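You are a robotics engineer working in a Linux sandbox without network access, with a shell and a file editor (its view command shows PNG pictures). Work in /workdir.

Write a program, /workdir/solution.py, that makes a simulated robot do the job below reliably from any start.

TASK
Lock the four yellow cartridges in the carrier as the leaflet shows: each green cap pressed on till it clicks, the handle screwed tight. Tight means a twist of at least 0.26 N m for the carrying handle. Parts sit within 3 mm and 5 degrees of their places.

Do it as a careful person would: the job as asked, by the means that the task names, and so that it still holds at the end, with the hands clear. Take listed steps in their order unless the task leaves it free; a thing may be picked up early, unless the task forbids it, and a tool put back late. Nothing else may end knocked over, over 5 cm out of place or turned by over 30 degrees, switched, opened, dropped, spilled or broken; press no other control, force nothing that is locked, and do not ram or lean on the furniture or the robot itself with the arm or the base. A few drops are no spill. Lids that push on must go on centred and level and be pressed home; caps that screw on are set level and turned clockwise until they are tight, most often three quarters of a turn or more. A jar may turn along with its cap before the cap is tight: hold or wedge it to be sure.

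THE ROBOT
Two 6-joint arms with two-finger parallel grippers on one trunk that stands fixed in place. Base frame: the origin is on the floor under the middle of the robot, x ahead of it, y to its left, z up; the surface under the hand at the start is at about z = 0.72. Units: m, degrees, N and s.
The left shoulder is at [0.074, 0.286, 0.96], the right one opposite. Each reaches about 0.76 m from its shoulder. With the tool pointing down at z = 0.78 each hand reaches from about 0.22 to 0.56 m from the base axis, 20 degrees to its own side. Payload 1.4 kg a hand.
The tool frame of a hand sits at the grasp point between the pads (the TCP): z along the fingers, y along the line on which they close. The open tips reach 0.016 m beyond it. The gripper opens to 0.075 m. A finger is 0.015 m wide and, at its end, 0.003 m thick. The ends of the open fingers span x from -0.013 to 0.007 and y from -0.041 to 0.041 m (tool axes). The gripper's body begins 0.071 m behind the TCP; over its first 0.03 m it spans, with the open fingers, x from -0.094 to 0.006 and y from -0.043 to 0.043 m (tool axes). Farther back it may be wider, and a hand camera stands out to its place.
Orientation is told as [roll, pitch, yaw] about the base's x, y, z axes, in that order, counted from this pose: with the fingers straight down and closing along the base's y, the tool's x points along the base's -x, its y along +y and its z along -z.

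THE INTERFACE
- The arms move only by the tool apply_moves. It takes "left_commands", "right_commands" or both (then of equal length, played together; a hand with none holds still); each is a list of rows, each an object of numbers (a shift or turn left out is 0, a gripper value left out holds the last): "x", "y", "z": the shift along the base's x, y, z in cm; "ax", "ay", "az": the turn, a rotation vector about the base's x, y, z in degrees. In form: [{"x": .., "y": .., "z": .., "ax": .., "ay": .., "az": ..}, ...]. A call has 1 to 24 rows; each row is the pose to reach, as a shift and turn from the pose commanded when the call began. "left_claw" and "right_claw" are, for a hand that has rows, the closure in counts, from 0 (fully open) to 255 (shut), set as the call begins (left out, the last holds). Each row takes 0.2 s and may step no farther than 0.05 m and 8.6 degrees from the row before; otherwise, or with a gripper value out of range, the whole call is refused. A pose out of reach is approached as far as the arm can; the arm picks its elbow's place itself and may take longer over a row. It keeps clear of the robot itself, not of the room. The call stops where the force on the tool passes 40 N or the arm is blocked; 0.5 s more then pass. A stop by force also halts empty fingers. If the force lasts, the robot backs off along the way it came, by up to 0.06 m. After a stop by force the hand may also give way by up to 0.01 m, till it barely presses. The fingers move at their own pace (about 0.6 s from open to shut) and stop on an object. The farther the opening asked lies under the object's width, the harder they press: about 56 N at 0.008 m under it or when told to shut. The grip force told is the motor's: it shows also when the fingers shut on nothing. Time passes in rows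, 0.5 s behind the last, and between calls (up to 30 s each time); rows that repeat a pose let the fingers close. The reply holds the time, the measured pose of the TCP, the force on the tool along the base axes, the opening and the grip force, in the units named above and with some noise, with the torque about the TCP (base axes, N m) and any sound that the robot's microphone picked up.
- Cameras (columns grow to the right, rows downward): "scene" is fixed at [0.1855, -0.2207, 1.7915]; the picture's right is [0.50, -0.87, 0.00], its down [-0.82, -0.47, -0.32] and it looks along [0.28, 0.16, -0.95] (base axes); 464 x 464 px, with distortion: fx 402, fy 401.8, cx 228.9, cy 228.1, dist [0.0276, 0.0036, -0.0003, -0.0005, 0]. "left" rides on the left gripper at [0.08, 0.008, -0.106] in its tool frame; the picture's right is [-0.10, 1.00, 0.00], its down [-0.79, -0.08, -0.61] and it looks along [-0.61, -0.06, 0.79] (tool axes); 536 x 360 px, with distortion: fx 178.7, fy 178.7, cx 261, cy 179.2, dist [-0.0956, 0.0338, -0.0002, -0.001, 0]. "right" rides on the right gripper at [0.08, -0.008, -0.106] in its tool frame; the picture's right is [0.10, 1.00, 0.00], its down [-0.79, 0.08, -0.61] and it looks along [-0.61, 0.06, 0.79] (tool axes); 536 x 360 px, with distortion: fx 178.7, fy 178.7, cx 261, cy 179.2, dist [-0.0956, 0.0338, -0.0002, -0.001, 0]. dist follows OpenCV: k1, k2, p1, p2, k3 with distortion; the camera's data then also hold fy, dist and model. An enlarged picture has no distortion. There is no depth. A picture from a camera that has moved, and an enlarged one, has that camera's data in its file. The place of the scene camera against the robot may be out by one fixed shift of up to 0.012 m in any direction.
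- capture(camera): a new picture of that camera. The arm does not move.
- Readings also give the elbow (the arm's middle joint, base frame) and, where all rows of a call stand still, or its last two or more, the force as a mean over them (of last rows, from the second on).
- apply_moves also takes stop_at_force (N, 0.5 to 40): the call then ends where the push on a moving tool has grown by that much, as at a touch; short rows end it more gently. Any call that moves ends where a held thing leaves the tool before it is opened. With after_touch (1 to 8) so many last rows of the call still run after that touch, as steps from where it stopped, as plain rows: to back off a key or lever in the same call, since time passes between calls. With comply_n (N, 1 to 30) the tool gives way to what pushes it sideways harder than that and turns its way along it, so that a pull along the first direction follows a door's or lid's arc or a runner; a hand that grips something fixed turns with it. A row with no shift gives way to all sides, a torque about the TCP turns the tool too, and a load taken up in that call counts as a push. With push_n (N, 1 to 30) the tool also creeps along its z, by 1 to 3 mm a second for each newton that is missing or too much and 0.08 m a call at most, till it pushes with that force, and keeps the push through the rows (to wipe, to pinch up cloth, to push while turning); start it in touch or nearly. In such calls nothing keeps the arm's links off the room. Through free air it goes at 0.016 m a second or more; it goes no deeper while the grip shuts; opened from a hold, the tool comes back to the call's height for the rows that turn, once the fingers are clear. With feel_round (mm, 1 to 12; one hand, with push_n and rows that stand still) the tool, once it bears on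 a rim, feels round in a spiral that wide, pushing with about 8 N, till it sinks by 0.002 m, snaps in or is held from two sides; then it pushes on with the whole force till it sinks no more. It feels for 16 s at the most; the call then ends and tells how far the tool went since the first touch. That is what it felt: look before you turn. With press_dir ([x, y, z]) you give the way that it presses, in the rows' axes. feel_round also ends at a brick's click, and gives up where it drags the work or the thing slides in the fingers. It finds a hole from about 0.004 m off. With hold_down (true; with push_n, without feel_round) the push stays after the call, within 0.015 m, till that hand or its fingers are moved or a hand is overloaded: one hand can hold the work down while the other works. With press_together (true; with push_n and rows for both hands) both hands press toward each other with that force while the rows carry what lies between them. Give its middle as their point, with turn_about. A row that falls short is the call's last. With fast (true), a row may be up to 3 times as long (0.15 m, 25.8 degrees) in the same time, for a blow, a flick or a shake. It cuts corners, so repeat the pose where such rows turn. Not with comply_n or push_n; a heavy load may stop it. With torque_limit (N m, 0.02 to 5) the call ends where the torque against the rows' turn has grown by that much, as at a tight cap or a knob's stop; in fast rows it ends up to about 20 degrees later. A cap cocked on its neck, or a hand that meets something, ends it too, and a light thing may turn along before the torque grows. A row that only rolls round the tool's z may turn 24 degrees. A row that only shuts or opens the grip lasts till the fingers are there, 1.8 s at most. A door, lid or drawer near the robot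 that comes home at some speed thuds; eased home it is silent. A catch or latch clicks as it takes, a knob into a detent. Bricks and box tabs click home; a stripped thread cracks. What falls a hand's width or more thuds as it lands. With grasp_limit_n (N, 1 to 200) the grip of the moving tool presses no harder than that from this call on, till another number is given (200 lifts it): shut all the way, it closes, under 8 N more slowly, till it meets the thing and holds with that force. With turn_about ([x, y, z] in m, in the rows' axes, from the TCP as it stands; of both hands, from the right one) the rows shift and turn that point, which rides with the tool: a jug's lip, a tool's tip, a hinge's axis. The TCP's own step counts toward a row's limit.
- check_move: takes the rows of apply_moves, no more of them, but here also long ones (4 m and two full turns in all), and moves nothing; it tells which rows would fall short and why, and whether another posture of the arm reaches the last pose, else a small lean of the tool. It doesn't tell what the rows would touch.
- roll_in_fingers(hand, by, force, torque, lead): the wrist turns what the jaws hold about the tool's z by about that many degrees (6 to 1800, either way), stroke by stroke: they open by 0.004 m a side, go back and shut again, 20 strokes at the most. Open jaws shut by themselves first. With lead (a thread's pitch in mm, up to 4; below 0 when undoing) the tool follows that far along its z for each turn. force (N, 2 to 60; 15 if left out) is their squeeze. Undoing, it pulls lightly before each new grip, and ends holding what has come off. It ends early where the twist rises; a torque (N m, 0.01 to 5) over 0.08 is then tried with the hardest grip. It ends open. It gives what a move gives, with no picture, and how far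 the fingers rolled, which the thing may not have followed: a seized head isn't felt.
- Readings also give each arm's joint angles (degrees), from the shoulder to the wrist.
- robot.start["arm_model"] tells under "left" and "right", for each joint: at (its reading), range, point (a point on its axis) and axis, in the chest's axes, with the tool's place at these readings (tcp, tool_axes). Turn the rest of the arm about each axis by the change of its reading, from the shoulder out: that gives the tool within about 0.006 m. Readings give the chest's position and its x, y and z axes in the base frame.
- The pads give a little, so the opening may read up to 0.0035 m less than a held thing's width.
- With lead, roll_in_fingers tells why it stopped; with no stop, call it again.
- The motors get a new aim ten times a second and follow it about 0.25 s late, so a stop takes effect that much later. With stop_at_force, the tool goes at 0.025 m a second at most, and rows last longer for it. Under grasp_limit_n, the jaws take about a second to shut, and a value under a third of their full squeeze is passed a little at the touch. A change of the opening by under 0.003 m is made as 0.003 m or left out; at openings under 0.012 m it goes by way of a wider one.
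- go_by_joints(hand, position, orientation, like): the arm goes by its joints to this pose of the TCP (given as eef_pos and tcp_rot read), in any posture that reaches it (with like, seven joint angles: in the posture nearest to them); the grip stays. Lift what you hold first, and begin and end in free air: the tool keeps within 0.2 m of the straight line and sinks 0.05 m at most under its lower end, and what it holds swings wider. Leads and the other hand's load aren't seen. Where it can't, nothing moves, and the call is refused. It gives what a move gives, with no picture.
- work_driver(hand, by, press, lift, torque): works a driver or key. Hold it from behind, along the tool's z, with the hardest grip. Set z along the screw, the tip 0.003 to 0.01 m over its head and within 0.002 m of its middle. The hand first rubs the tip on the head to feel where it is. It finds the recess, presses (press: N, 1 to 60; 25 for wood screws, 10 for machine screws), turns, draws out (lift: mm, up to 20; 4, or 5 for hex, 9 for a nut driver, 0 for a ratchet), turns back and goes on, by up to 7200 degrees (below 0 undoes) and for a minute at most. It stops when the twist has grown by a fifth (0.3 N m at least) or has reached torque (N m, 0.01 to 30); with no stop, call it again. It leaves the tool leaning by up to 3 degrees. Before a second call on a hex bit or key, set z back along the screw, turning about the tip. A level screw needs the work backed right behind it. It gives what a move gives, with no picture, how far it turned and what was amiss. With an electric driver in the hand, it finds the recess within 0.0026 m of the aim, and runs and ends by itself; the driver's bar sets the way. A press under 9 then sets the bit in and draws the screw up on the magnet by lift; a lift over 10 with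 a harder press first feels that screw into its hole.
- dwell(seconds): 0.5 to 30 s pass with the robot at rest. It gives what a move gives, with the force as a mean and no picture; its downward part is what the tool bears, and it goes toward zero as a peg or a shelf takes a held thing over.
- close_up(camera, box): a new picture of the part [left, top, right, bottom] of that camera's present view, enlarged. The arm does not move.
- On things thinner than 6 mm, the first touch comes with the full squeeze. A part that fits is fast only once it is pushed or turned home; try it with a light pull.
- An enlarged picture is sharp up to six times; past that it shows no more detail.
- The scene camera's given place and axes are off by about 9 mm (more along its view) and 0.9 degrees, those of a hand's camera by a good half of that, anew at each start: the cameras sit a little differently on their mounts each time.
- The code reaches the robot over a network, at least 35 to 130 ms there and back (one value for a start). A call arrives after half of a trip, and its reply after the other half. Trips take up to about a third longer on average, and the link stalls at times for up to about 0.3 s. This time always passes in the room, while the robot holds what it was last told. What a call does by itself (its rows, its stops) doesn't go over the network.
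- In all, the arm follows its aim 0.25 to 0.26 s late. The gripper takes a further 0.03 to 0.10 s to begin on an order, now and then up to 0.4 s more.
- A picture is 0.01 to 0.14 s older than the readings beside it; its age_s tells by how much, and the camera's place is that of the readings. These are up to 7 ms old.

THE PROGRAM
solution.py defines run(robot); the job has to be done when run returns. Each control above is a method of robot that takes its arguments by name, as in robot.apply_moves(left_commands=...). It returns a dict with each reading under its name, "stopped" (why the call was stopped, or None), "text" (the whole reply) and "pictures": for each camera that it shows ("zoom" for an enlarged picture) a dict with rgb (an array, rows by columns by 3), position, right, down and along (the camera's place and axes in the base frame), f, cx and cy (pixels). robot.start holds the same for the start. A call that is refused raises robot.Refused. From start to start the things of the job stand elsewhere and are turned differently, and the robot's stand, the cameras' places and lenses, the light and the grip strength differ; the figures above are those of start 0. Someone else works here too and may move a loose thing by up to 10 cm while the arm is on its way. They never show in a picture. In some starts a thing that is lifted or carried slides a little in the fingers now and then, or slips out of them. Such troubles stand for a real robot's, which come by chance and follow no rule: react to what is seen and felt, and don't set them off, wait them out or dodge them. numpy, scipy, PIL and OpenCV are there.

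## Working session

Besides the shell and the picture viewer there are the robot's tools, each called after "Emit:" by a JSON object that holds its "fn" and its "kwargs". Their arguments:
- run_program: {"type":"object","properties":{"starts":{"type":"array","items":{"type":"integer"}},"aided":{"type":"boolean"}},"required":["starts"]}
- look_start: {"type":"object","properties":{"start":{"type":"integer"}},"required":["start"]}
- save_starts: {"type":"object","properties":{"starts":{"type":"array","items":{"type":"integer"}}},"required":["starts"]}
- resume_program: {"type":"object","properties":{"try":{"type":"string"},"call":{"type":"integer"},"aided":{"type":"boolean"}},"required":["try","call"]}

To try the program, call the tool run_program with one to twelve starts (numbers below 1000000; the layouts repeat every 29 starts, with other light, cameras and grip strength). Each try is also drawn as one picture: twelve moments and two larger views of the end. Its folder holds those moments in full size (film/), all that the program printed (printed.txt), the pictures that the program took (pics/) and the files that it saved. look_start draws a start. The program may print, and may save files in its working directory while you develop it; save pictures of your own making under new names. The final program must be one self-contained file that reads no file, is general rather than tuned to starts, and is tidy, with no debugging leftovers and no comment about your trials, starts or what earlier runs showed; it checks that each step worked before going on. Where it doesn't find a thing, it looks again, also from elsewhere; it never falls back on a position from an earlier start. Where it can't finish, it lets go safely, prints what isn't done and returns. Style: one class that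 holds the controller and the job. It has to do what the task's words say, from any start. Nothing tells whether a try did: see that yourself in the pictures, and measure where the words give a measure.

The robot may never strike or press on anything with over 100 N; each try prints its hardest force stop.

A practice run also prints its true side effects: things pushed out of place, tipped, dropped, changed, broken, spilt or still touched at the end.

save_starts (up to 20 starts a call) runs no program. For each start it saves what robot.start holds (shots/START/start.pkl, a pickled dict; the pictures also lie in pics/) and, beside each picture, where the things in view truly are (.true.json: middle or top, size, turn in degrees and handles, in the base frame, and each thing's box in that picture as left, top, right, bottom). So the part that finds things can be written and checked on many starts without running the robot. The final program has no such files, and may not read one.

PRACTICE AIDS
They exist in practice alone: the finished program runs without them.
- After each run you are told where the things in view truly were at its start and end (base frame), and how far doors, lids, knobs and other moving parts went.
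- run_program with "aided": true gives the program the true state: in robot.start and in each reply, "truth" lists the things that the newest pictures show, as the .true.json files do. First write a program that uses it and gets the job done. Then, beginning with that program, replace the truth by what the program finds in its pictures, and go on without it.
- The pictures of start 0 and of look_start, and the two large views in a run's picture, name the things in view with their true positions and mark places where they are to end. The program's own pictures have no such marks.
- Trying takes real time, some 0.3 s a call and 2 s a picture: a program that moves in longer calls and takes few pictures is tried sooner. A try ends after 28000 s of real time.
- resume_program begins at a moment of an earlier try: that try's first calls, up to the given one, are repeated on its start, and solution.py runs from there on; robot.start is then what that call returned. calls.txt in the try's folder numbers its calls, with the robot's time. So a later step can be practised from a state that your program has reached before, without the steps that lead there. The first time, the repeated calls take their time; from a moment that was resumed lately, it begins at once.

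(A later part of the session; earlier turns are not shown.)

```bash
cd /workdir/my; cat src/80_job.py
```

```text
    # ------------------------------------------------------------ finding everything

    def survey(self):
        """Look over the table from above, find the parts and note what stands around them."""
        for arm in self.arms:
            self.balance_white(self.picture(arm))
            self.send(arm, self.true_joints(arm) + np.outer([0.3, 0.6, 1], [0, -5, -3, -6, 0, 0]) * DEG)
        self.furniture.append(block(600, 50, 0, 2000, at=shift(0.4, -0.52)))
        views = []
        for arm in self.arms:
            for joints in OUTLOOKS:
                views += self.view_from(arm, joints * [arm.side, 1, 1, 1, arm.side, arm.side])
        if not self.find_carrier(views):
            for view in self.further_views(np.array([0.43, 0])):
                views.append(view)
                if self.find_carrier([view]):
                    break
            else:
                raise RuntimeError("the carrier can't be seen")
        self.board = self.carrier.pose @ shift(*BOARD_MIDDLE)
        self.find_all(views)
        self.refit(views)
        self.board = self.carrier.pose @ shift(*BOARD_MIDDLE)
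        self.furnish()

    def look_closely(self, thing):
        """Look at a loose thing from several sides, until it is plain how it rests."""
        thing.told = True
        for view in islice(self.further_views(self.middle(thing)[:2]), 5):
            self.absorb(view, self.things)
            self.examine(thing, [view, *self.enlarge(view.arm, [thing])])
            thing.votes += 0.4 * (thing.kind is HANDLE and (thing.match or 0) > 0.7)
            if thing in self.lost or thing.votes > 0.7:
                break

    def make_sure(self, things):
        """Look closely at those of the things that seem to rest in an odd way."""
        for thing in things:
            odd = abs(lean(thing.pose) - lean(thing.kind.rests[0])) > 15 * DEG or self.may_tip(thing)
            if odd and not thing.told and thing in self.things:
                self.look_closely(thing)

    def furnish(self, daring=0):
        """Note what stands around the board. With daring, margins and the ample room for the leaflet are cut down."""
        self.furniture = [Record(half=box.half, corner=box.corner, at=self.board @ box.at) for box in SURROUNDINGS]
        self.furniture[-1].at = shift(0.012 * daring, -0.022 * daring) @ self.furniture[-1].at
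        self.daring = daring

    def view_from(self, arm, joints):
        """A list with the view from these joint angles; empty if the arm can't get there."""
        return [self.picture(arm)] if self.park(self.other(arm)) and self.travel(arm, joints) else []

    def further_views(self, centre):
        """Views of a spot on the table from several sides, then of other spots, the nearest first."""
        spots = np.array(list(product((0.28, 0.48, 0.66), (-0.38, -0.13, 0.13, 0.38))))
        ways = pointing(*np.array(list(product(range(-120, 121, 20), range(0, 61, 15)))).T * DEG)
        used = np.zeros((1, 3))
        for spot in [centre] * 3 + list(spots[np.argsort(norm(spots - centre, axis=1))]):
            tools = shift(*spot, BOARD_TOP) @ ways @ shift(-0.02, 0, -np.array([[0.24], [0.3], [0.38]]))
            tools = tools[tools[..., 2, 3] > 0.95]
            merits = []
            for arm in self.arms:
                joints = self.solve(arm, tools)
                fine = (self.room(arm, joints) > 0) & (self.clearance(arm, joints, self.obstacles(), other=PARKED) > 0.02)
                new = np.minimum(cdist(tools[:, :3, 3], used).min(1), 0.15)
                merits.append(np.where(fine & (arm.held is None), 2 * new - norm(tools[:, :3, 3] - [*spot, BOARD_TOP], axis=1), -np.inf))
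            side, best = np.unravel_index(np.argmax(merits), np.shape(merits))
            if np.isfinite(merits[side][best]):
                used = np.vstack([used, tools[best, :3, 3]])
                yield from self.view_from(self.arms[side], self.solve(self.arms[side], tools[best]))

    def follow_carrier(self):
        """Seek the carrier, with what rides on it, round the place where it was."""
        start = self.carrier.pose
        for view in self.further_views(start[:2, 3]):
            self.review(view)
            self.reconsider(self.carrier, [view], [(shift(*aside) @ start @ turn(Z, angle * DEG), (0, 0, 12), (20, 20, 0))
                                                   for angle, aside in product((0, 30, -30), 0.05 * ASIDES)])
            self.note("search", view)
            if self.matched(self.carrier) > 0.65:
                return
        raise RuntimeError("the carrier can't be seen")

    def search(self):
        """Look from more and more places until no part is lost."""
        zones = [box.at[:2, 3] for thing in self.lost for box in thing.zone]
        views = []
        for view in self.further_views(zones[0] if zones else self.board[:2, 3]):
            self.review(view)
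            views.append(view)
            self.find_all(views[-3:])
            self.note("search", view)
            if not self.lost:
                break
        for thing in self.lost:
            thing.zone = []

    # ------------------------------------------------------------ the steps of the leaflet

    def of_kind(self, kind):
        return [thing for thing in self.things if thing.kind is kind]

    def loose(self, kind):
        return [thing for thing in self.of_kind(kind) if thing.seat is None]

    def free_seats(self, kind):
        return [seat for seat in kind.seats if all(thing.seat is not seat for thing in self.of_kind(kind))]

    def grasp_cost(self, thing):
        return (self.efforts(thing, self.resting(thing.kind, self.pose(thing))) + thing.kind.costs).min()

    def clear_the_way(self):
        """Move small parts away from the carrier that the hands can get at now, but hardly once it is full."""
        self.make_sure(self.loose(CAP) + self.loose(HANDLE))
        for thing in self.loose(CAP) + self.loose(HANDLE):
            if thing in self.things and norm((self.pose(thing) - self.carrier.pose)[:2, 3]) < 0.25:
                self.furnish(daring=2)
                now, things = self.grasp_cost(thing), self.things
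                self.things = [other for other in things if other.kind is CAP or other is thing]
                self.furniture += [block(81, 81, 0, 30, 35, self.carrier.pose), block(75, 75, 0, 200, 20, self.carrier.pose)]
                later, self.things = self.grasp_cost(thing), things
                self.furnish()
                if later > max(3.5, now + 0.5):
                    plan = self.best_plan([thing], [self.seating(thing.kind, thing.kind.seats[-1])], direct=False)
                    if plan:
                        self.take(plan)
                        self.set_aside(plan.arm, plan.goal)

    def set_aside(self, arm, *wanted):
        if not any(self.put_down(arm, stop) for stop in [*wanted, *self.stops(arm.held), arm.origin]):
            raise RuntimeError(f"no place to set the {arm.held.kind.name} down")

    def best_plan(self, things, goals, direct=True):
        """The best first leg for bringing one of the things to one of the goals, more daring only if need be."""
        for daring in range(4):
            self.furnish(daring)
            plans = [self.plan(thing, goals) for thing in things if direct]
            if all(plan.cost > 7 for plan in plans):
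                plans += [self.plan(thing, goals, self.stops(thing), direct) for thing in things]
            plan = min(plans, key=lambda plan: plan.cost)
            if plan.cost < (np.inf if daring == 3 else 22):
                return plan
        self.furnish()
        return None

    def choose(self, kind, goals):
        """A plan for one of the loose parts of a kind."""
        self.make_sure(self.loose(kind))
        for _ in range(2):
            plan = self.loose(kind) and self.best_plan(self.loose(kind), goals)
            if plan:
                return plan
            for thing in self.loose(kind):
                self.look_closely(thing)
        for thing in self.loose(kind):
            self.lose(thing)
        raise RuntimeError(f"no {kind.name} can be seen and grasped")

    def fetch(self, kind, seats):
        """Bring a loose part over one of the seats, grasping it anew on the way if need be."""
        for _ in range(4):
            if self.lost:
                self.search()
            plan = self.choose(kind, [self.seating(kind, seat) for seat in seats])
            self.take(plan)
            if plan.goal.seat is None:
                self.set_aside(plan.arm, plan.goal)
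                continue
            if self.gone(self.carrier, plan.arm.view):
                self.follow_carrier()
            self.doubt(self.carrier, (0, 0, 0.5), (1, 1, 0))
            for seat in sorted(seats, key=lambda seat: seat is not plan.goal.seat):
                spin = self.carry(plan.arm, self.seating(kind, seat))
                if spin is not None and self.matched(self.carrier) < 0.35:
                    self.follow_carrier()
                    spin = self.carry(plan.arm, self.seating(kind, seat))
                if spin is not None:
                    return plan.arm, seat, spin
            self.set_aside(plan.arm)
        raise RuntimeError(f"the {kind.name} can't be brought to its seat")

    def fit(self, kind, seats):
        """Put one more part of a kind into one of the seats."""
        arm, seat, spin = self.fetch(kind, seats)
        self.clicked, self.screwed = False, 0
        self.sink(arm, seat @ spin)
        self.push_home(arm, self.carrier.pose @ seat @ spin)
        self.leave_seated(arm, seat, spin)

    def refit_askew(self, thing):
        """Grasp anew a thing that leans in its seat or stands too high there, and push it home."""
        seat, spin = thing.seat, turn(Z, heading(thing.pose))
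        plan = self.best_plan([thing], [self.seating(thing.kind, seat)])
        if not plan:
            raise RuntimeError(f"the {thing.kind.name} can't be grasped in its seat")
        self.grip(plan.arm, thing, plan.grasp, plan.width)
        self.push_home(plan.arm, self.carrier.pose @ seat @ spin)
        self.leave_seated(plan.arm, seat, spin)

    def push_home(self, arm, seat):
        """Bring the held thing, which has entered its seat, all the way down. If it leans, it is pulled upright."""
        kind, pull, down = arm.held.kind, np.zeros(2), 0
        if kind is not CAP:
            self.descend(arm, seat)
        if kind is CARTRIDGE or kind is YOKE and self.height(arm, seat) > 3 * MM:
            for force in (10, 16, 22, 28, 34, 34, 34):
                self.press(arm, seat, force, pull)
                *miss, height = (self.tool(arm) - self.over(arm, seat))[:3, 3]
                pull = np.clip(pull - miss, -0.03, 0.03)
                down += height < 5.5 * MM
                if down >= 2 and norm(miss) < 4 * MM:
                    break

    def leave_seated(self, arm, seat, spin):
        """Let go of the held thing in its seat, and see from two sides that it sits there."""
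        thing = arm.held
        tilt, rise = (0.5, 1) if thing.kind in SMALL else (2, 4)
        self.doubt(self.carrier, (0, 0, 1), (2, 2, 0))
        self.believe(thing, self.carrier, seat @ spin, (tilt, tilt, 3), (0.7, 0.7, rise), seat[:3, 3])
        views = self.let_go(arm)
        self.reconsider(thing, views, [(thing.pose, (4, 4, 3), (1, 1, 6))], seat[:3, 3])
        if not self.sees(thing) and self.painted(thing, views[0])[0] < 0.6:
            self.lose(thing)
            raise RuntimeError(f"the {thing.kind.name} didn't stay in its seat")
        thing.seat = seat
        if thing.kind not in SMALL:
            self.look(self.other(arm), thing)
        if self.askew(thing):
            raise RuntimeError(f"the {thing.kind.name} doesn't sit right")
        self.believe(thing, self.carrier, seat @ turn(Z, heading(thing.pose)), (0.3, 0.3, 1), (0.7, 0.7, 0.4))
        self.note("seated", thing)

    def askew(self, thing):
        return (thing.seat is not None and thing.on is self.carrier and thing.kind not in SMALL
                and ((thing.pose - thing.seat)[2, 3] > 4.5 * MM or lean(thing.pose) > 2.8 * DEG))

    def round_handle(self, handle, headings, tilt):
        """Poses of the tool at the handle's bar, with the fingers tilted toward these headings."""
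        return shift(*(self.pose(handle) @ BAR)[:3, 3]) @ pointing(headings, tilt) @ shift(z=-7 * MM)

    def choose_sweep(self, handle):
        """The arm, tilt and last heading that best allow quarter turns of the handle, and a bit more."""
        headings, sweeps = np.arange(-150, 151, 5) * DEG, []
        for arm, tilt in product(self.arms, np.array([40, 50, 60, 70]) * DEG):
            costs = self.effort(arm, self.round_handle(handle, headings, tilt), handle, FULL_OPENING)
            sweeps += [(costs[i:i + 24].mean() + 0.1 * tilt, arm, tilt, headings[i + 5]) for i in range(len(costs) - 23)]
        cost, *sweep = min(sweeps, key=lambda sweep: sweep[0])
        if cost == np.inf:
            raise RuntimeError("no arm can turn the handle")
        return sweep

    def swing(self, arm, handle, tilt, end, pace, **options):
        """Swing the hand round the stud to a heading. Gives the reason if it is stopped."""
        start = bearing(self.tool(arm))
        headings = np.linspace(start, end, int(abs(end - start) / pace) + 2)[1:]
        return self.send(arm, self.solve(arm, self.round_handle(handle, headings, tilt)), **options)

    def tighten(self, arm, handle, tilt):
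        """The last twist, made while pressing down so that the carrier doesn't turn along. True if it is tight."""
        axis = (inv(self.tool(arm)) @ self.pose(handle))[:3, 3]
        self.bear(arm, -1, axis)
        give = norm((self.command(arm, arm.joints) - arm.reading)[:3, 3])
        self.bear(arm, -min(10, 0.065 / give), axis)  # with more give the robot would stop as if blocked
        tight = False
        if not self.swing(arm, handle, tilt, bearing(self.tool(arm)), DEG, touching=True, step=0.008):
            stopped = self.swing(arm, handle, tilt, bearing(self.tool(arm)) - 22 * DEG, DEG,
                                 touching=True, torque_limit=TIGHT_TORQUE)
            tight = "torque" in (stopped or "") or self.reply[arm.name + "_wrist_torque"][2] > TIGHT_TORQUE
            self.note("tighten", arm, handle, stopped)
        self.bear(arm, 0)
        self.swing(arm, handle, tilt, bearing(self.tool(arm)), DEG, touching=True, step=0.02)
        return tight

    def screw_tight(self, handle):
        """Screw the handle down by quarter turns, holding its bar by the ends and by the sides in turn."""
        arm, tilt, end = self.choose_sweep(handle)
        jams = 0
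        for stroke in range(30):
            start = end + 5 * DEG + (heading(self.pose(handle)) - end - 5 * DEG) % (90 * DEG)
            if stroke == 0:
                self.approach(arm, handle, inv(self.pose(handle)) @ self.round_handle(handle, start, tilt), FULL_OPENING)
            else:
                self.swing(arm, handle, tilt, start, 7.5 * DEG)
                self.doubt(self.carrier, (0, 0, 1), (1, 1, 0))
                self.look(arm)
                goal = self.round_handle(handle, start, tilt)
                self.settle(arm, goal, goal[:3, 2], MM)
            self.fingers(arm, 0)
            start, gripped = bearing(self.tool(arm)), 14 * MM < arm.opening < 62 * MM
            stopped = gripped and self.swing(arm, handle, tilt, end, 5 * DEG, touching=True, torque_limit=SNUG_TORQUE)
            if stopped and self.screwed > 0.7 * THREAD_LENGTH:
                self.tight = self.tighten(arm, handle, tilt)
            self.note("stroke", arm, handle, stopped)
            now = bearing(self.tool(arm))
            self.screwed = min(THREAD_LENGTH, self.screwed + THREAD_PITCH * (start - now) / (360 * DEG))
            bar = now + round((heading(self.pose(handle)) - start) / (90 * DEG)) * 90 * DEG - heading(self.carrier.pose)
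            self.believe(handle, self.carrier, handle.seat @ shift(z=-self.screwed) @ turn(Z, bar), (0.2, 0.2, 3), (0.2, 0.2, 1))
            jams += bool(stopped)
            if self.tight or jams > 3 or not gripped:
                break
            self.fingers(arm, FULL_OPENING)
        self.draw_back(arm, handle, FULL_OPENING)
        self.look(arm, handle)
        if not gripped:
            self.lose(handle)
        if not self.tight:
            raise RuntimeError("the handle doesn't get tight")

    # ------------------------------------------------------------ the whole job

    def work(self):
        """Do whatever the leaflet still asks for, in its order."""
        if self.board is None:
            self.survey()
        for thing in list(filter(self.askew, self.things)):
            self.refit_askew(thing)
        for kind in LEAFLET:
            while self.free_seats(kind):
                if self.lost:
                    self.search()
                seats = self.free_seats(kind)
                if kind is CARTRIDGE:
                    self.clear_the_way()
                    seats = [seat for seat in seats if seat[0, 3] == seats[0][0, 3]]  # the far pockets first
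                self.fit(kind, seats)
        self.screw_tight(*self.of_kind(HANDLE))

    def recover(self):
        """After a setback, get the hands free and look again."""
        for arm in self.arms:
            if arm.held:
                self.hold_up(arm)
                self.glide(arm, shift(z=arm.held.kind.hover) @ self.tool(arm), 0.008, touching=True)
                self.inspect(arm)
                self.set_aside(arm)
            elif self.board is not None and np.abs(arm.joints - PARKED).max() > 4 * DEG:
                self.bear(arm, 0)
                self.look(arm)

    def undone(self):
        missing = [f"{len(self.free_seats(kind))} x {kind.name} not fitted" for kind in LEAFLET if self.free_seats(kind)]
        missing += [f"a {thing.kind.name} sits askew" for thing in filter(self.askew, self.things)]
        return missing + ([] if self.tight else ["handle not tight"])

    def attempt(self, *steps):
        try:
            for step in steps:
                step()
        except (RuntimeError, self.robot.Refused) as setback:
            print("Setback:", setback)
            self.note("setback")
            return False
        return True

    def finish(self):
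        """Get the hands clear. A thing that is still held is set down on what lies below it."""
        for arm in self.arms:
            if arm.held:
                pose = self.pose(arm.held)
                self.descend(arm, shift(z=TABLE_TOP - apply(pose, arm.held.kind.skin)[:, 2].min()) @ pose)
                self.lose(arm.held)
                self.let_go(arm)
            self.park(arm)

    def run(self):
        if not (self.attempt(self.work) or any(self.attempt(self.recover, self.work) for _ in range(MOST_SETBACKS))):
            self.attempt(self.recover)
        self.attempt(self.finish)
        print("Not done: " + ", ".join(self.undone()) if self.undone() else "Done: all parts fitted, handle tight.")


def run(robot):
    CarrierJob(robot).run()
```

```bash
cd /workdir/my; cat dev.py; cat run_all.py; cat run_hook.py; cat build.py; ls ../runs | tail -30; sed -n 125,134p src/20_parts.py
```

```text
from job import *
import job,pickle,time,os,sys
from mont import mont
np.set_printoptions(precision=1,suppress=True,linewidth=200)
NAMES={'carrier base':CARRIER,'yellow gas cartridge':CARTRIDGE,'yoke plate':YOKE,'green stem cap':CAP,'carrying handle':HANDLE}
KINDS={k.name:k for k in NAMES.values()}
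CEN={'carrier':108,'cartridge':95.5,'yoke plate':13,'cap':9,'handle':24.5}
SKIP=('left_','right_','chest','text','pictures','time','truth','head pan')
def log(*a):
    with open('log.txt','a') as f: print(*a,file=f)
class Spy:
    quiet=False
    def __init__(s,r): s.r=r;s.start=r.start;s.Refused=r.Refused;s.calls=0;s.log=[];s.shots=[];s.truth=r.start.get('truth')
    def __getattr__(s,n):
        f=getattr(s.r,n)
        def g(**k):
            s.calls+=1;o=f(**k);s.log.append((n,k,{a:b for a,b in o.items() if a not in('pictures','text')}))
            if o.get('pictures'): s.shots.append(o['pictures'])
            if o.get('truth'): s.truth=o['truth']
            x={a:b for a,b in o.items() if not a.startswith(SKIP) and b is not None and a!='taken' and 'joints allow' not in a and 'an f, cx' not in a}
            x={a:b for a,b in x.items() if not a.startswith(('stopped in','stops so'))}
            if s.quiet: x.pop('stopped',0)
            if x and n!='check_move': log(f'   !! #{s.calls}',x)
            return o
        return g
def overlay(J,v,scale=1,things=None):
    im=cv2.resize(np.clip(v.image,0,255).astype(np.uint8),None,fx=scale,fy=scale,interpolation=cv2.INTER_CUBIC)
    for s in J.sightings(v,J.things if things is None else things):
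        for u in s.edges.pixels: cv2.circle(im,tuple(np.round((u*scale+(scale-1)/2)*16).astype(int)),12,(255,0,255),-1,cv2.LINE_AA,4)
    return im
class Dev(CarrierJob):
    most=8;pics=True;loud=True;keep=None
    def __init__(s,robot): super().__init__(Spy(robot))
    def err(s,t):
        """estimate minus truth, relative to the carrier, mm"""
        T=s.robot.truth or [];c=apply(s.pose(t),np.array([0,0,CEN[t.kind.name]/1000]))[0]
        b=[o for o in T if o['name']=='carrier base']
        if b and not hasattr(s,'b0'): s.b0=np.array(b[0]['centre'])
        if b: s.b0=np.array(b[0]['centre'])
        o=[o for o in T if NAMES.get(o['name']) is t.kind]
        if not o or not hasattr(s,'b0'): return '?'
        c=c-apply(s.pose(s.carrier),np.array([0,0,.108]))[0]+s.b0
        o=min(o,key=lambda o:norm(c-o['centre']))
        return f"err{(c-o['centre'])*1000} true{(o['centre']-s.b0)*1000+[0,0,108-CEN[t.kind.name]]} tilt {lean(s.pose(t))/DEG:.1f}/{o['tilt']} yaw {o['yaw']}"
    def state(s,arm,tag='',goal=None):
        r=s.reply;n=arm.name;e='' if goal is None else f"miss{(s.tool(arm)-goal)[:3,3]*1000}"
        print(f"  #{s.robot.calls} t{r['time']:.0f} {tag} {e} F{np.array(r.get(n+'_mean force',r[n+'_ft_force']))} T{np.round(r[n+'_wrist_torque'],2).tolist()} w{arm.opening*1000:.1f} g{r[n+'_grasp_force']}")
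    def true_of(s,t):
        c=apply(s.pose(t),np.array([0,0,CEN[t.kind.name]/1000]))[0]
        o=[o for o in s.robot.truth or [] if NAMES.get(o['name']) is t.kind]
        return min(o,key=lambda o:norm(c-o['centre'])) if o else None
    def note(s,w,*a):
        n=f"#{s.robot.calls} t{s.reply['time']:.0f}" if hasattr(s,'reply') else ''
        if w=='look':
            arm,things,views=a
            if s.pics:
                for i,v in enumerate(views): cv2.imwrite(f'o{s.robot.calls-len(views)+i+1:04d}.jpg',overlay(s,v)[...,::-1])
            log(f'  {n} look',*[f"{t.kind.name} m{-1 if t.match is None else t.match:.2f} p{s.painted(t,views[0])[0]:.2f} {s.err(t)}"+(f" hand{t.pose[:3,3]*1000}" if t is arm.held else '') for t in things],*[f'BAD {t.kind.name} {t.match:.2f}/{t.shown:.0f}/p{s.painted(t,views[0])[0]:.2f}' for t in s.things if t.match is not None and t.match<0.45 and t not in things and t.on is None])
        elif w in('sink','sunk','press'):
            d=inv(frame(a[1][:3,3]))@s.pose(a[0].held);r=s.reply;m=a[0].name
            log(f"   {n} {w} at{d[:3,3]*1000} lean{d[:2,2]/DEG} F{np.array(r[m+'_ft_force'])}")
        elif w=='at grasp': log(f"  {n} at grasp miss{(s.tool(a[0])-a[2])[:3,3]*1000}")
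        elif w=='plan':
            p=a[0];log(f"{n} PLAN {p.thing.kind.name} at{s.middle(p.thing)*1000} {p.arm.name} cost {p.cost:.1f} w{p.width*1000:.0f} tilt {180-lean(p.grasp)/DEG:.0f} -> {'seat' if p.goal.seat is not None else 'stop'}{p.goal.pose[:3,3]*1000} lean {lean(p.goal.pose)/DEG:.0f}")
        elif w=='seated': log(f"{n} SEATED {a[0].kind.name} {s.err(a[0])}");s.save(f'at{s.robot.calls:04d}')
        elif w in('stroke','tighten'):
            r=s.reply;m=a[0].name;log(f"  {n} {w} w{a[0].opening*1000:.1f} T{r[m+'_wrist_torque'][2]} F{r[m+'_ft_force']} {(a[2] or '')[:60]} {s.err(a[1])} car {[o['yaw'] for o in s.robot.truth or [] if 'base' in o['name']]}")
        elif w=='reconsider':
            if s.matched(a[0])>max(a[1]+.17,.5): log(f"  {n} RECONSIDERED {a[0].kind.name} {a[1]:.2f}->{s.matched(a[0]):.2f} {s.err(a[0])}")
        elif w=='ringed':
            if a[0].any(): log(f"     ringed seen {a[0].mean():.2f} px/mm {a[2]:.1f} q",np.round(np.quantile(a[1][a[0]>0],[.1,.25,.5,.75,.9]),3).tolist())
        elif w=='ends':
            v=a[1];pickle.dump((inv(s.camera(v)[0])@a[0].pose,v.image.astype(np.float16),v.focal,v.centre,v.distortion,s.uncovered(v,[]).astype(np.uint8),a[0].pose,s.true_of(a[0])),open(f'ends{s.robot.calls:04d}.pkl','wb'))
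            cv2.imwrite(f'o{s.robot.calls:04d}.jpg',overlay(s,a[1])[...,::-1]);log(f"  {n} ENDS votes {a[2]:.2f} axis{a[0].pose[:2,2]} {s.err(a[0])}")
        elif w=='peck': log(f"  {n} PECK aim{a[0]*1000} touched{a[1]*1000} h{a[2]*1000:.1f}")
        elif w=='rivals':
            if len(a[1])>1: log(f"  {n} rivals {a[0].kind.name}",[f'm{t.match:.2f} f{t.fill:.0f} ax{p[:2,2].round(1)}' for p,t in zip(a[1],a[2])])
        elif w=='gone': log(f"{n} GONE {a[0].kind.name} {a[0].match:.2f}/{a[0].shown:.0f} {s.err(a[0])}")
        elif w=='search':
            log(f"{n} SEARCH lost {[t.kind.name for t in s.lost]}");cv2.imwrite(f'o{s.robot.calls:04d}.jpg',overlay(s,a[0])[...,::-1])
        elif w=='setback': 
            log(f"{n} SETBACK",sys.exc_info()[1]);s.nset=getattr(s,'nset',0)+1
            if s.nset>s.most: raise SystemError('too many setbacks')
    def look(s,arm,*things):
        import io
        f=io.BytesIO();vs=[a.view for a in s.arms];idx=[(s.things+s.lost).index(t) for t in things]
        for a in s.arms: a.view=None
        s.dump(f)
        for a,v in zip(s.arms,vs): a.view=v
        s.robot.shots=[];views=super().look(arm,*things)
        if s.keep_looks:
            sh=[{k:{**p,'rgb':cv2.imencode('.png',p['rgb'])[1]} for k,p in x.items()} for x in s.robot.shots]
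            pickle.dump((f.getvalue(),arm.name,idx,sh,s.robot.truth),open(f'look{s.robot.calls:04d}.pkl','wb'))
        return views
    keep_looks=True
    def survey(s):
        super().survey();log('SURVEY',[t.kind.name for t in s.lost]);s.save(f'at{s.robot.calls:04d}')
    def save(s,name):
        s.dump(open(name+'.pkl','wb'));pickle.dump(s.robot.log,open('log.pkl','wb'));log('saved',name,'cpu',round(time.process_time()))
    def dump(s,f):
        s.at=s.robot.calls;d={k:v for k,v in s.__dict__.items() if k not in('robot','reply')}
        d['arms']=s.arms
        class P(pickle.Pickler):
            def persistent_id(_,o): return next((n for n,k in KINDS.items() if k is o),None) or next(((n,i) for n,k in KINDS.items() for i,x in enumerate(getattr(k,'seats',())) if x is o),None)
        P(f).dump(d);f.flush()
    def restore_from(s,path):
        class U(pickle.Unpickler):
            def persistent_load(_,n): return KINDS[n] if isinstance(n,str) else KINDS[n[0]].seats[n[1]]
        s.__dict__.update(U(open(path,'rb') if isinstance(path,str) else path).load());s.robot.calls=s.at
        for a in s.arms:
            for k,v in dict(lag=0,origin=None,mounts=[np.r_[np.array([-28.43,-31.32,91.79] if a.side>0 else [-30.57,-27.68,81.11])*DEG,.0795,.0078*a.side,-.1065]]*9).items(): a.__dict__.setdefault(k,v)
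        s.__dict__.setdefault('failed',[]);s.__dict__.setdefault('daring',0)
        s.__dict__.setdefault('random',np.random.default_rng(0));return s
def offline(path):
    J=Dev.__new__(Dev);J.robot=Record(truth=None,calls=0);return J.restore_from(path)
import sys; sys.path.insert(0,'/workdir/my')
from dev import *
def run(robot):
    J=Dev(robot)
    try: J.run()
    finally: J.save('end')
"""practice only: opens the fingers in mid carry once, to try the recovery"""
import sys; sys.path.insert(0,'/workdir/my')
from dev import *
DROPS=eval(open('/workdir/my/drops.txt').read())
class Hook(Dev):
    most=12
    def send(s,arm,joints,**o):
        key=int(os.getcwd().split('start')[-1])
        if arm.held and not o and len(joints)>5:
            s.cnt=getattr(s,'cnt',{});n=s.cnt[arm.held.kind.name]=s.cnt.get(arm.held.kind.name,0)+1
            for name,k,share in DROPS.get(key,[]):
                if name==arm.held.kind.name and k==n:
                    super().send(arm,joints[:max(1,int(len(joints)*share))]);log('HOOK SETBACK drop',name,s.pose(arm.held)[:3,3]*1000)
                    s.fingers(arm,arm.width+0.012);s.fingers(arm,0);s.check_hold(arm)
                    joints=joints[int(len(joints)*share):]
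        return super().send(arm,joints,**o)
def run(robot):
    J=Hook(robot)
    try: J.run()
    finally: J.save('end')
import glob,sys
parts=sorted(glob.glob('/workdir/my/src/[0-9]*.py'))
src=''.join(open(p).read() for p in parts)
open('/workdir/my/job.py','w').write(src)
if 'final' in sys.argv: open('/workdir/solution.py','w').write(src)
print(len(src.splitlines()),'lines')
040_start45
040_start46
040_start47
041_start31
041_start39
041_start41
041_start42
041_start43
041_start61
041_start64
041_start73
042_start42
042_start62
042_start63
042_start65
042_start66
042_start67
042_start71
042_start72
043_start71
044_start58
044_start59
044_start60
044_start68
044_start69
044_start70
044_start74
044_start75
044_start76
044_start77

CARRIER.period = 9
holds(CARTRIDGE, 85, 1, [(65, height, tilt, 0, abs(height - 142) / 60 + min(abs(tilt - 25) / 70, 1) ** 2)
                         for height in (148, 138, 120, 100, 85, 65, 45, 30) for tilt in range(-150, 151, 10)
                         if height > 110 and -50 <= tilt <= 100 or 70 < height < 110 or height < 70 and tilt > 110])
holds(YOKE, 55, 9, [(30, 17, tilt, slide, (tilt / 60) ** 2 + slide / 20) for slide in (5, 8) for tilt in range(-20, 51, 5)])
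holds(CAP, 55, 1, [(23, 13, tilt, 11, (tilt / 40) ** 2) for tilt in range(-70, 71, 5)]
      + [(23, 9, tilt, 12, 2) for tilt in range(-175, 181, 5) if abs(tilt) > 35]
      + [(23, 3, tilt, 12, 3) for tilt in np.arange(-142.5, -129, 1.5)])
holds(HANDLE, 60, 18, [(width, height, tilt, slide, (tilt / 90) ** 2 + slide / 10)
```

```bash
cd /workdir/my; grep -E "SETBACK|SEATED|RECONS|press|PLAN" ../runs/043_start71/log.txt | cut -c1-200 | head -40; ls ../runs/043_start71 | head -30; cat ../runs/043_start71/printed.txt | head; grep -n -B12 -A8 "sit right" ../runs/044_start68/log.txt | cut -c1-220
```

```text
#228 t337 SETBACK the cartridge doesn't sit right
   #247 t372 press at[2.3 1.7 2.8] lean[0.5 0.4] F[2.2 1.8 4. ]
   #248 t377 press at[2.  1.9 2.8] lean[0.5 0.4] F[1.5 1.2 1.6]
#255 t381 SETBACK the cartridge doesn't sit right
   #272 t405 press at[5.2 4.6 2.6] lean[-1.3 -0.4] F[2.9 2.  0. ]
   #273 t409 press at[3.2 3.  2.1] lean[-0.8 -0.1] F[-2.4 -3.6  0.4]
#280 t413 SEATED cartridge err[-1.  -1.  -1.1] true[-39.  -39.    8.5] tilt 0.1/1 yaw 102.0
#280 t413 PLAN yoke plate at[ 446.2 -319.1  754. ] right cost 1.1 w30 tilt 35 -> seat[415.9  16.2 915.1] lean 0
#320 t452 SEATED yoke plate err[-1.   0.1 -0. ] true[  1.   0. 180.] tilt 0.1/0 yaw -90.0
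#320 t452 PLAN cap at[ 432.  -144.7  743.2] right cost 2.0 w23 tilt 20 -> seat[375.8 -23.3 924.2] lean 0
   #352 t492 press at[-0.5  0.2  0.2] lean[0.2 0. ] F[-1.2 -1.2 -0.8]
   #360 t504 press at[0.4 1.1 0.1] lean[ 0.1 -0.5] F[-0.4  0.1 -1.6]
#365 t507 SEATED cap err[-1.  -0.9  0.1] true[-39. -39. 189.] tilt 0.1/0 yaw 47.0
#365 t507 PLAN cap at[555.5  87.6 742.7] left cost 2.2 w23 tilt 25 -> seat[375.4  56.  924.1] lean 0
   #402 t553 press at[ 0.3  0.6 -0.2] lean[-0.1  0.3] F[-3.7  3.3 -0.9]
#407 t556 SEATED cap err[-1.1  0.1 -0.1] true[-39.  40. 189.] tilt 0.1/0 yaw 63.0
#407 t556 PLAN cap at[ 543.1 -208.6  743.4] right cost 2.2 w23 tilt 25 -> seat[455.3 -22.9 924.2] lean 0
   #440 t594 press at[ 1.2 -1.5 -0.2] lean[0.1 0.2] F[-10.2  -5.7  -3.5]
#445 t597 SEATED cap err[0.  1.2 0.1] true[ 40. -41. 189.] tilt 0.1/0 yaw 18.0
#445 t597 PLAN cap at[ 344.8 -101.7  743.4] left cost 2.5 w23 tilt 20 -> seat[456.6  55.6 924. ] lean 0
   #476 t636 press at[ 0.7  1.1 -0.6] lean[-0.3  0.3] F[-8.6  4.4 -3. ]
#481 t639 SEATED cap err[-1.   0.2 -0.1] true[ 41.  40. 189.] tilt 0.1/0 yaw 39.0
at0280.pkl
at0320.pkl
at0365.pkl
at0407.pkl
at0445.pkl
at0481.pkl
calls.txt
end.pkl
ends0323.pkl
ends0327.pkl
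ends0370.pkl
ends0375.pkl
ends0412.pkl
ends0415.pkl
ends0450.pkl
ends0454.pkl
film
film.png
log.pkl
log.txt
look0226.pkl
look0228.pkl
look0229.pkl
look0232.pkl
look0239.pkl
look0253.pkl
look0255.pkl
look0256.pkl
look0259.pkl
look0264.pkl
Setback: the cartridge doesn't sit right
Setback: the cartridge doesn't sit right
73-  #171 t245 look cartridge m0.96 p0.90 err[ 0.5 -0.4 -0. ] true[-51.  -44.   45.5] tilt 5.6/5 yaw 98.0
74-   #176 t251 sink at[-0.5  0.1 23.4] lean[-3.5 -3.4] F[ 0.   0.5 -0.5]
75-   #177 t252 sink at[ 1.   0.7 19.3] lean[-4.1 -3.5] F[-0.6 -1.  -0.1]
76-   #178 t253 sink at[ 1.9  2.8 19.5] lean[-4.6 -4.1] F[-1.9 -2.   3.8]
77-   #179 t256 sunk at[-2.2 -4.1 11.6] lean[-2.8 -2.3] F[ 2.7  2.  -7.8]
78-   #180 t258 sink at[-0.9 -0.5  9.9] lean[-0.3 -0.6] F[-2.8 -4.9 -0.5]
79-   #181 t259 sink at[-0.   1.4  9.6] lean[-0.4 -0.9] F[-4.3 -3.2  5. ]
80-   #182 t261 sunk at[ 0.1  0.6 10.1] lean[-0.2 -0. ] F[ 1.5  0.6 -3. ]
81-   #183 t265 press at[2.3 2.6 4. ] lean[-0.8 -0.3] F[1.1 0.3 5.6]
82-   #184 t269 press at[1.3 1.6 1.7] lean[-0.9  0.1] F[ 0.1  1.8 -5.9]
83-  #189 t273 look cartridge m0.88 p0.92 err[3.7 6.  2.8] true[-41.  -39.    8.5] tilt 4.6/1 yaw 100.0
84-  #191 t273 look cartridge m0.29 p0.89 err[3.3 5.4 2.6] true[-41.  -39.    8.5] tilt 4.5/1 yaw 100.0 BAD cap 0.00/9/p0.00
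85:#191 t273 SETBACK the cartridge doesn't sit right
86-  #192 t273 look
87-  #195 t285 look cartridge m0.55 p0.90 err[3.2 4.6 2.4] true[-41.  -39.    8.5] tilt 4.3/1 yaw 100.0
88-  #199 t288 look cartridge m0.53 p0.91 err[3.  4.3 2.2] true[-41.  -39.    8.5] tilt 4.2/1 yaw 100.0
89-  #201 t290 at grasp miss[-0.2 -0.5 -0.1]
90-   #203 t294 sink at[1.9 9.3 3. ] lean[-0.3 -0.8] F[ 1.5 -0.3  1.3]
91-   #204 t297 sunk at[2.3 8.8 3.7] lean[-0.6 -1. ] F[1.3 1.9 0.6]
92-   #205 t301 press at[1.7 8.8 3.3] lean[-0.4 -1.1] F[-3.3 -0.2 -0.9]
93-   #206 t305 press at[2.  9.1 3.1] lean[-0.3 -1.7] F[-5.   0.1 -0.1]
```

```bash
cd /workdir/my; cat relook.py; sed -n 1,40p ../runs/043_start71/log.txt | cut -c1-200; ls ../runs/044_start68 | grep look | sed -n 1,60p | tr '\n' ' '; sed -n 93,110p ../runs/044_start68/log.txt | cut -c1-200
```

```text
"""replay saved looks offline"""
from dev import *
import dev,io,glob
def relook(path,quiet=True):
    st,armname,idx,shots,truth=pickle.load(open(path,'rb'))
    shots=[{k:{**p,'rgb':cv2.imdecode(p['rgb'],1)} for k,p in x.items()} for x in shots]
    J=offline(io.BytesIO(st));J.keep_looks=False;J.pics=False;J.reply={'time':0}
    for t in J.things+J.lost:
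        for k,v in dict(told=False,votes=0).items(): t.__dict__.setdefault(k,v)
    def close_up(**k):
        if len(shots)<2: raise KeyError
        return {'pictures':shots[1]}
    J.robot=Record(truth=truth,calls=J.at,capture=lambda **k:{'pictures':shots[0]},close_up=close_up)
    arm=J.arms[armname=='right'];things=[(J.things+J.lost)[i] for i in idx]
    return J,arm,things
def looks(pat): return sorted(glob.glob(f'/workdir/runs/{pat}/look*.pkl'))
if __name__=='__main__':
    dev.log=lambda *a:print(*a)
    for n in sys.argv[2:]:
        J,arm,things=relook(f'/workdir/runs/{sys.argv[1]}/look{int(n):04d}.pkl');J.look(arm,*things)
  #226 t337 look cartridge m0.97 p0.95 err[-2.3 -2.9  3.4] true[-34.  -35.   10.5] tilt 2.6/5 yaw 103.0
  #228 t337 look cartridge m0.90 p0.89 err[-0.  -0.6  0.5] true[-34.  -35.   10.5] tilt 4.8/5 yaw 103.0
#228 t337 SETBACK the cartridge doesn't sit right
  #229 t337 look
  #232 t350 look cartridge m0.86 p0.90 err[ 0.1 -0.5  0.4] true[-34.  -35.   10.5] tilt 4.9/5 yaw 103.0
  #239 t356 look cartridge m0.74 p0.85 err[ 0.1 -0.6  0.4] true[-34.  -35.   10.5] tilt 4.9/5 yaw 103.0
  #243 t360 at grasp miss[0.5 0.6 0.8]
   #245 t366 sink at[1.  2.4 2.8] lean[0.6 0.3] F[ 2.3  0.2 11.1]
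   #246 t368 sunk at[2.8 0.8 4.1] lean[0.2 0.5] F[5.1 4.8 1.3]
   #247 t372 press at[2.3 1.7 2.8] lean[0.5 0.4] F[2.2 1.8 4. ]
   #248 t377 press at[2.  1.9 2.8] lean[0.5 0.4] F[1.5 1.2 1.6]
  #253 t381 look cartridge m0.91 p0.89 err[-1.6 -1.   0.1] true[-36.  -38.    9.5] tilt 1.6/3 yaw 103.0
  #255 t381 look cartridge m0.91 p0.89 err[-0.3  0.   0.9] true[-36.  -38.    9.5] tilt 2.9/3 yaw 103.0
#255 t381 SETBACK the cartridge doesn't sit right
  #256 t381 look
  #259 t386 look cartridge m0.98 p0.95 err[-0.2 -0.2  0.9] true[-36.  -38.    9.5] tilt 2.9/3 yaw 103.0
  #264 t390 look cartridge m0.93 p0.94 err[-0.2 -0.3  0.8] true[-36.  -38.    9.5] tilt 2.9/3 yaw 103.0
  #268 t394 at grasp miss[ 0.3  0.1 -0.6]
   #270 t399 sink at[3.3 4.6 2.2] lean[-0.3 -0.4] F[ 3.2  1.1 -2.4]
   #271 t401 sunk at[4.7 3.8 2.9] lean[-0.9 -0.3] F[3.5 1.4 0.5]
   #272 t405 press at[5.2 4.6 2.6] lean[-1.3 -0.4] F[2.9 2.  0. ]
   #273 t409 press at[3.2 3.  2.1] lean[-0.8 -0.1] F[-2.4 -3.6  0.4]
  #278 t413 look cartridge m0.97 p0.94 err[0.1 0.5 0.5] true[-39.  -39.    8.5] tilt 1.4/1 yaw 102.0
  #280 t413 look cartridge m0.91 p0.90 err[-0.   0.   0.9] true[-39.  -39.    8.5] tilt 1.2/1 yaw 102.0
#280 t413 SEATED cartridge err[-1.  -1.  -1.1] true[-39.  -39.    8.5] tilt 0.1/1 yaw 102.0
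saved at0280 cpu 17
#280 t413 PLAN yoke plate at[ 446.2 -319.1  754. ] right cost 1.1 w30 tilt 35 -> seat[415.9  16.2 915.1] lean 0
  #284 t419 look yoke plate m0.99 p0.98 err[-1.1 -0.8  0.8] true[  30. -335.   12.] tilt 0.3/0 yaw -90.0
  #289 t423 look yoke plate m0.99 p0.98 err[-0.6 -0.4  0.8] true[  30. -335.   12.] tilt 0.2/0 yaw -90.0
  #294 t428 at grasp miss[-0.2  0.8 -1. ]
  #298 t431 look yoke plate m0.96 p0.97 err[-0.5 -0.8  0.3] true[  28. -335.   51.] tilt 0.2/0 yaw -90.0 hand[ 9.4  0.1 21.5]
  #301 t435 look yoke plate m0.94 p0.98 err[-1.  -0.2  0.4] true[ -1.  -2. 235.] tilt 0.9/1 yaw -90.0 hand[ 9.4  0.1 21.6]
  #303 t435 look yoke plate m0.94 p0.96 err[-0.  -0.2 -0.1] true[ -1.  -1. 235.] tilt 1.0/1 yaw -90.0
   #307 t441 sink at[-1.3  0.4 30.5] lean[0.2 0.3] F[ 8.7 10.   2.8]
   #308 t442 sink at[ 0.  -1.  19.5] lean[0.2 0.3] F[0.6 1.7 0.1]
   #309 t444 sink at[ 0.7 -0.3 13. ] lean[-0.1  0.1] F[ 1.2  0.  -0.2]
   #310 t445 sink at[0.3 0.1 5.3] lean[-0.1 -0. ] F[1.3 1.6 0.3]
   #311 t446 sink at[ 0.9 -0.3  0.1] lean[-0.2 -0.1] F[1.  1.9 1.7]
   #312 t447 sink at[ 1.1 -0.5  0. ] lean[-0.2 -0.1] F[0.9 3.2 1.5]
   #313 t449 sunk at[ 1.2 -0.6  0.8] lean[-0.2 -0.3] F[-3.5 -3.   0.6]
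look0029.pkl look0035.pkl look0041.pkl look0044.pkl look0046.pkl look0060.pkl look0062.pkl look0065.pkl look0069.pkl look0078.pkl look0081.pkl look0083.pkl look0099.pkl look0101.pkl look0105.pkl look0112.pkl look0118.pkl look0121.pkl look0123.pkl look0145.pkl look0147.pkl look0151.pkl look0158.pkl look0165.pkl look0169.pkl look0171.pkl look0189.pkl look0191.pkl look0192.pkl look0195.pkl look0199.pkl look0216.pkl look0218.pkl look0222.pkl look0226.pkl look0232.pkl look0235.pkl look0237.pkl look0252.pkl look0254.pkl look0257.pkl look0262.pkl look0268.pkl look0271.pkl look0273.pkl look0287.pkl look0291.pkl look0296.pkl look0303.pkl look0306.pkl look0308.pkl look0327.pkl look0331.pkl look0335.pkl look0336.pkl look0339.pkl look0344.pkl look0349.pkl look0352.pkl look0354.pkl    #206 t305 press at[2.  9.1 3.1] lean[-0.3 -1.7] F[-5.   0.1 -0.1]
   #207 t309 press at[ 1.7 10.9  2.8] lean[-0.2 -1.9] F[-8.9 -2.1  1.4]
   #208 t313 press at[ 2.3 10.9  2.8] lean[-0.8 -1.8] F[-5.1 -0.6 -0.8]
   #209 t317 press at[4.  9.9 2.8] lean[-0.9 -1.7] F[ 2.7  1.2 -1.2]
   #210 t321 press at[2.8 8.7 2.9] lean[-1.4 -1.6] F[-5.  -1.9  0.7]
   #211 t325 press at[2.7 9.2 2.8] lean[-1.6 -1.5] F[-7.9 -3.8  2.7]
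  #216 t329 look cartridge m0.95 p0.93 err[ 0.4  0.7 -0.1] true[-41.  -41.    8.5] tilt 1.0/1 yaw 100.0
  #218 t329 look cartridge m0.87 p0.90 err[0. 0. 1.] true[-41.  -41.    8.5] tilt 1.0/1 yaw 100.0
#218 t329 SEATED cartridge err[ 1.1  0.9 -1.1] true[-41.  -41.    8.5] tilt 0.1/1 yaw 100.0
saved at0218 cpu 44
#218 t329 PLAN yoke plate at[ 424.7 -419.4  754. ] right cost 0.8 w30 tilt 20 -> seat[394.2 -84.9 914.9] lean 0
  #222 t335 look yoke plate m0.98 p0.98 err[-0.5  0.   1.1] true[  30. -335.   12.] tilt 0.1/0 yaw -90.0
  #226 t337 look yoke plate m0.99 p0.98 err[-0.   0.7  1.1] true[  30. -335.   12.] tilt 0.1/0 yaw -90.0
  #228 t340 at grasp miss[ 0.5 -0.4 -0.4]
  #232 t343 look yoke plate m0.96 p0.98 err[0.2 0.6 0.6] true[  29. -334.   48.] tilt 0.2/0 yaw -90.0 hand[ 6.8  0.  23.6]
  #235 t347 look yoke plate m0.95 p0.99 err[ 0.1  0.9 -0.7] true[ -2.  -3. 234.] tilt 0.3/0 yaw -90.0 hand[ 6.8  0.  23.6]
  #237 t347 look yoke plate m0.89 p0.97 err[ 0.2  1.1 -0.9] true[ -2.  -3. 234.] tilt 0.4/0 yaw -90.0
   #240 t352 sink at[ 0.2 -0.4 32.4] lean[0.2 0.2] F[ 0.   1.2 -0.7]
```

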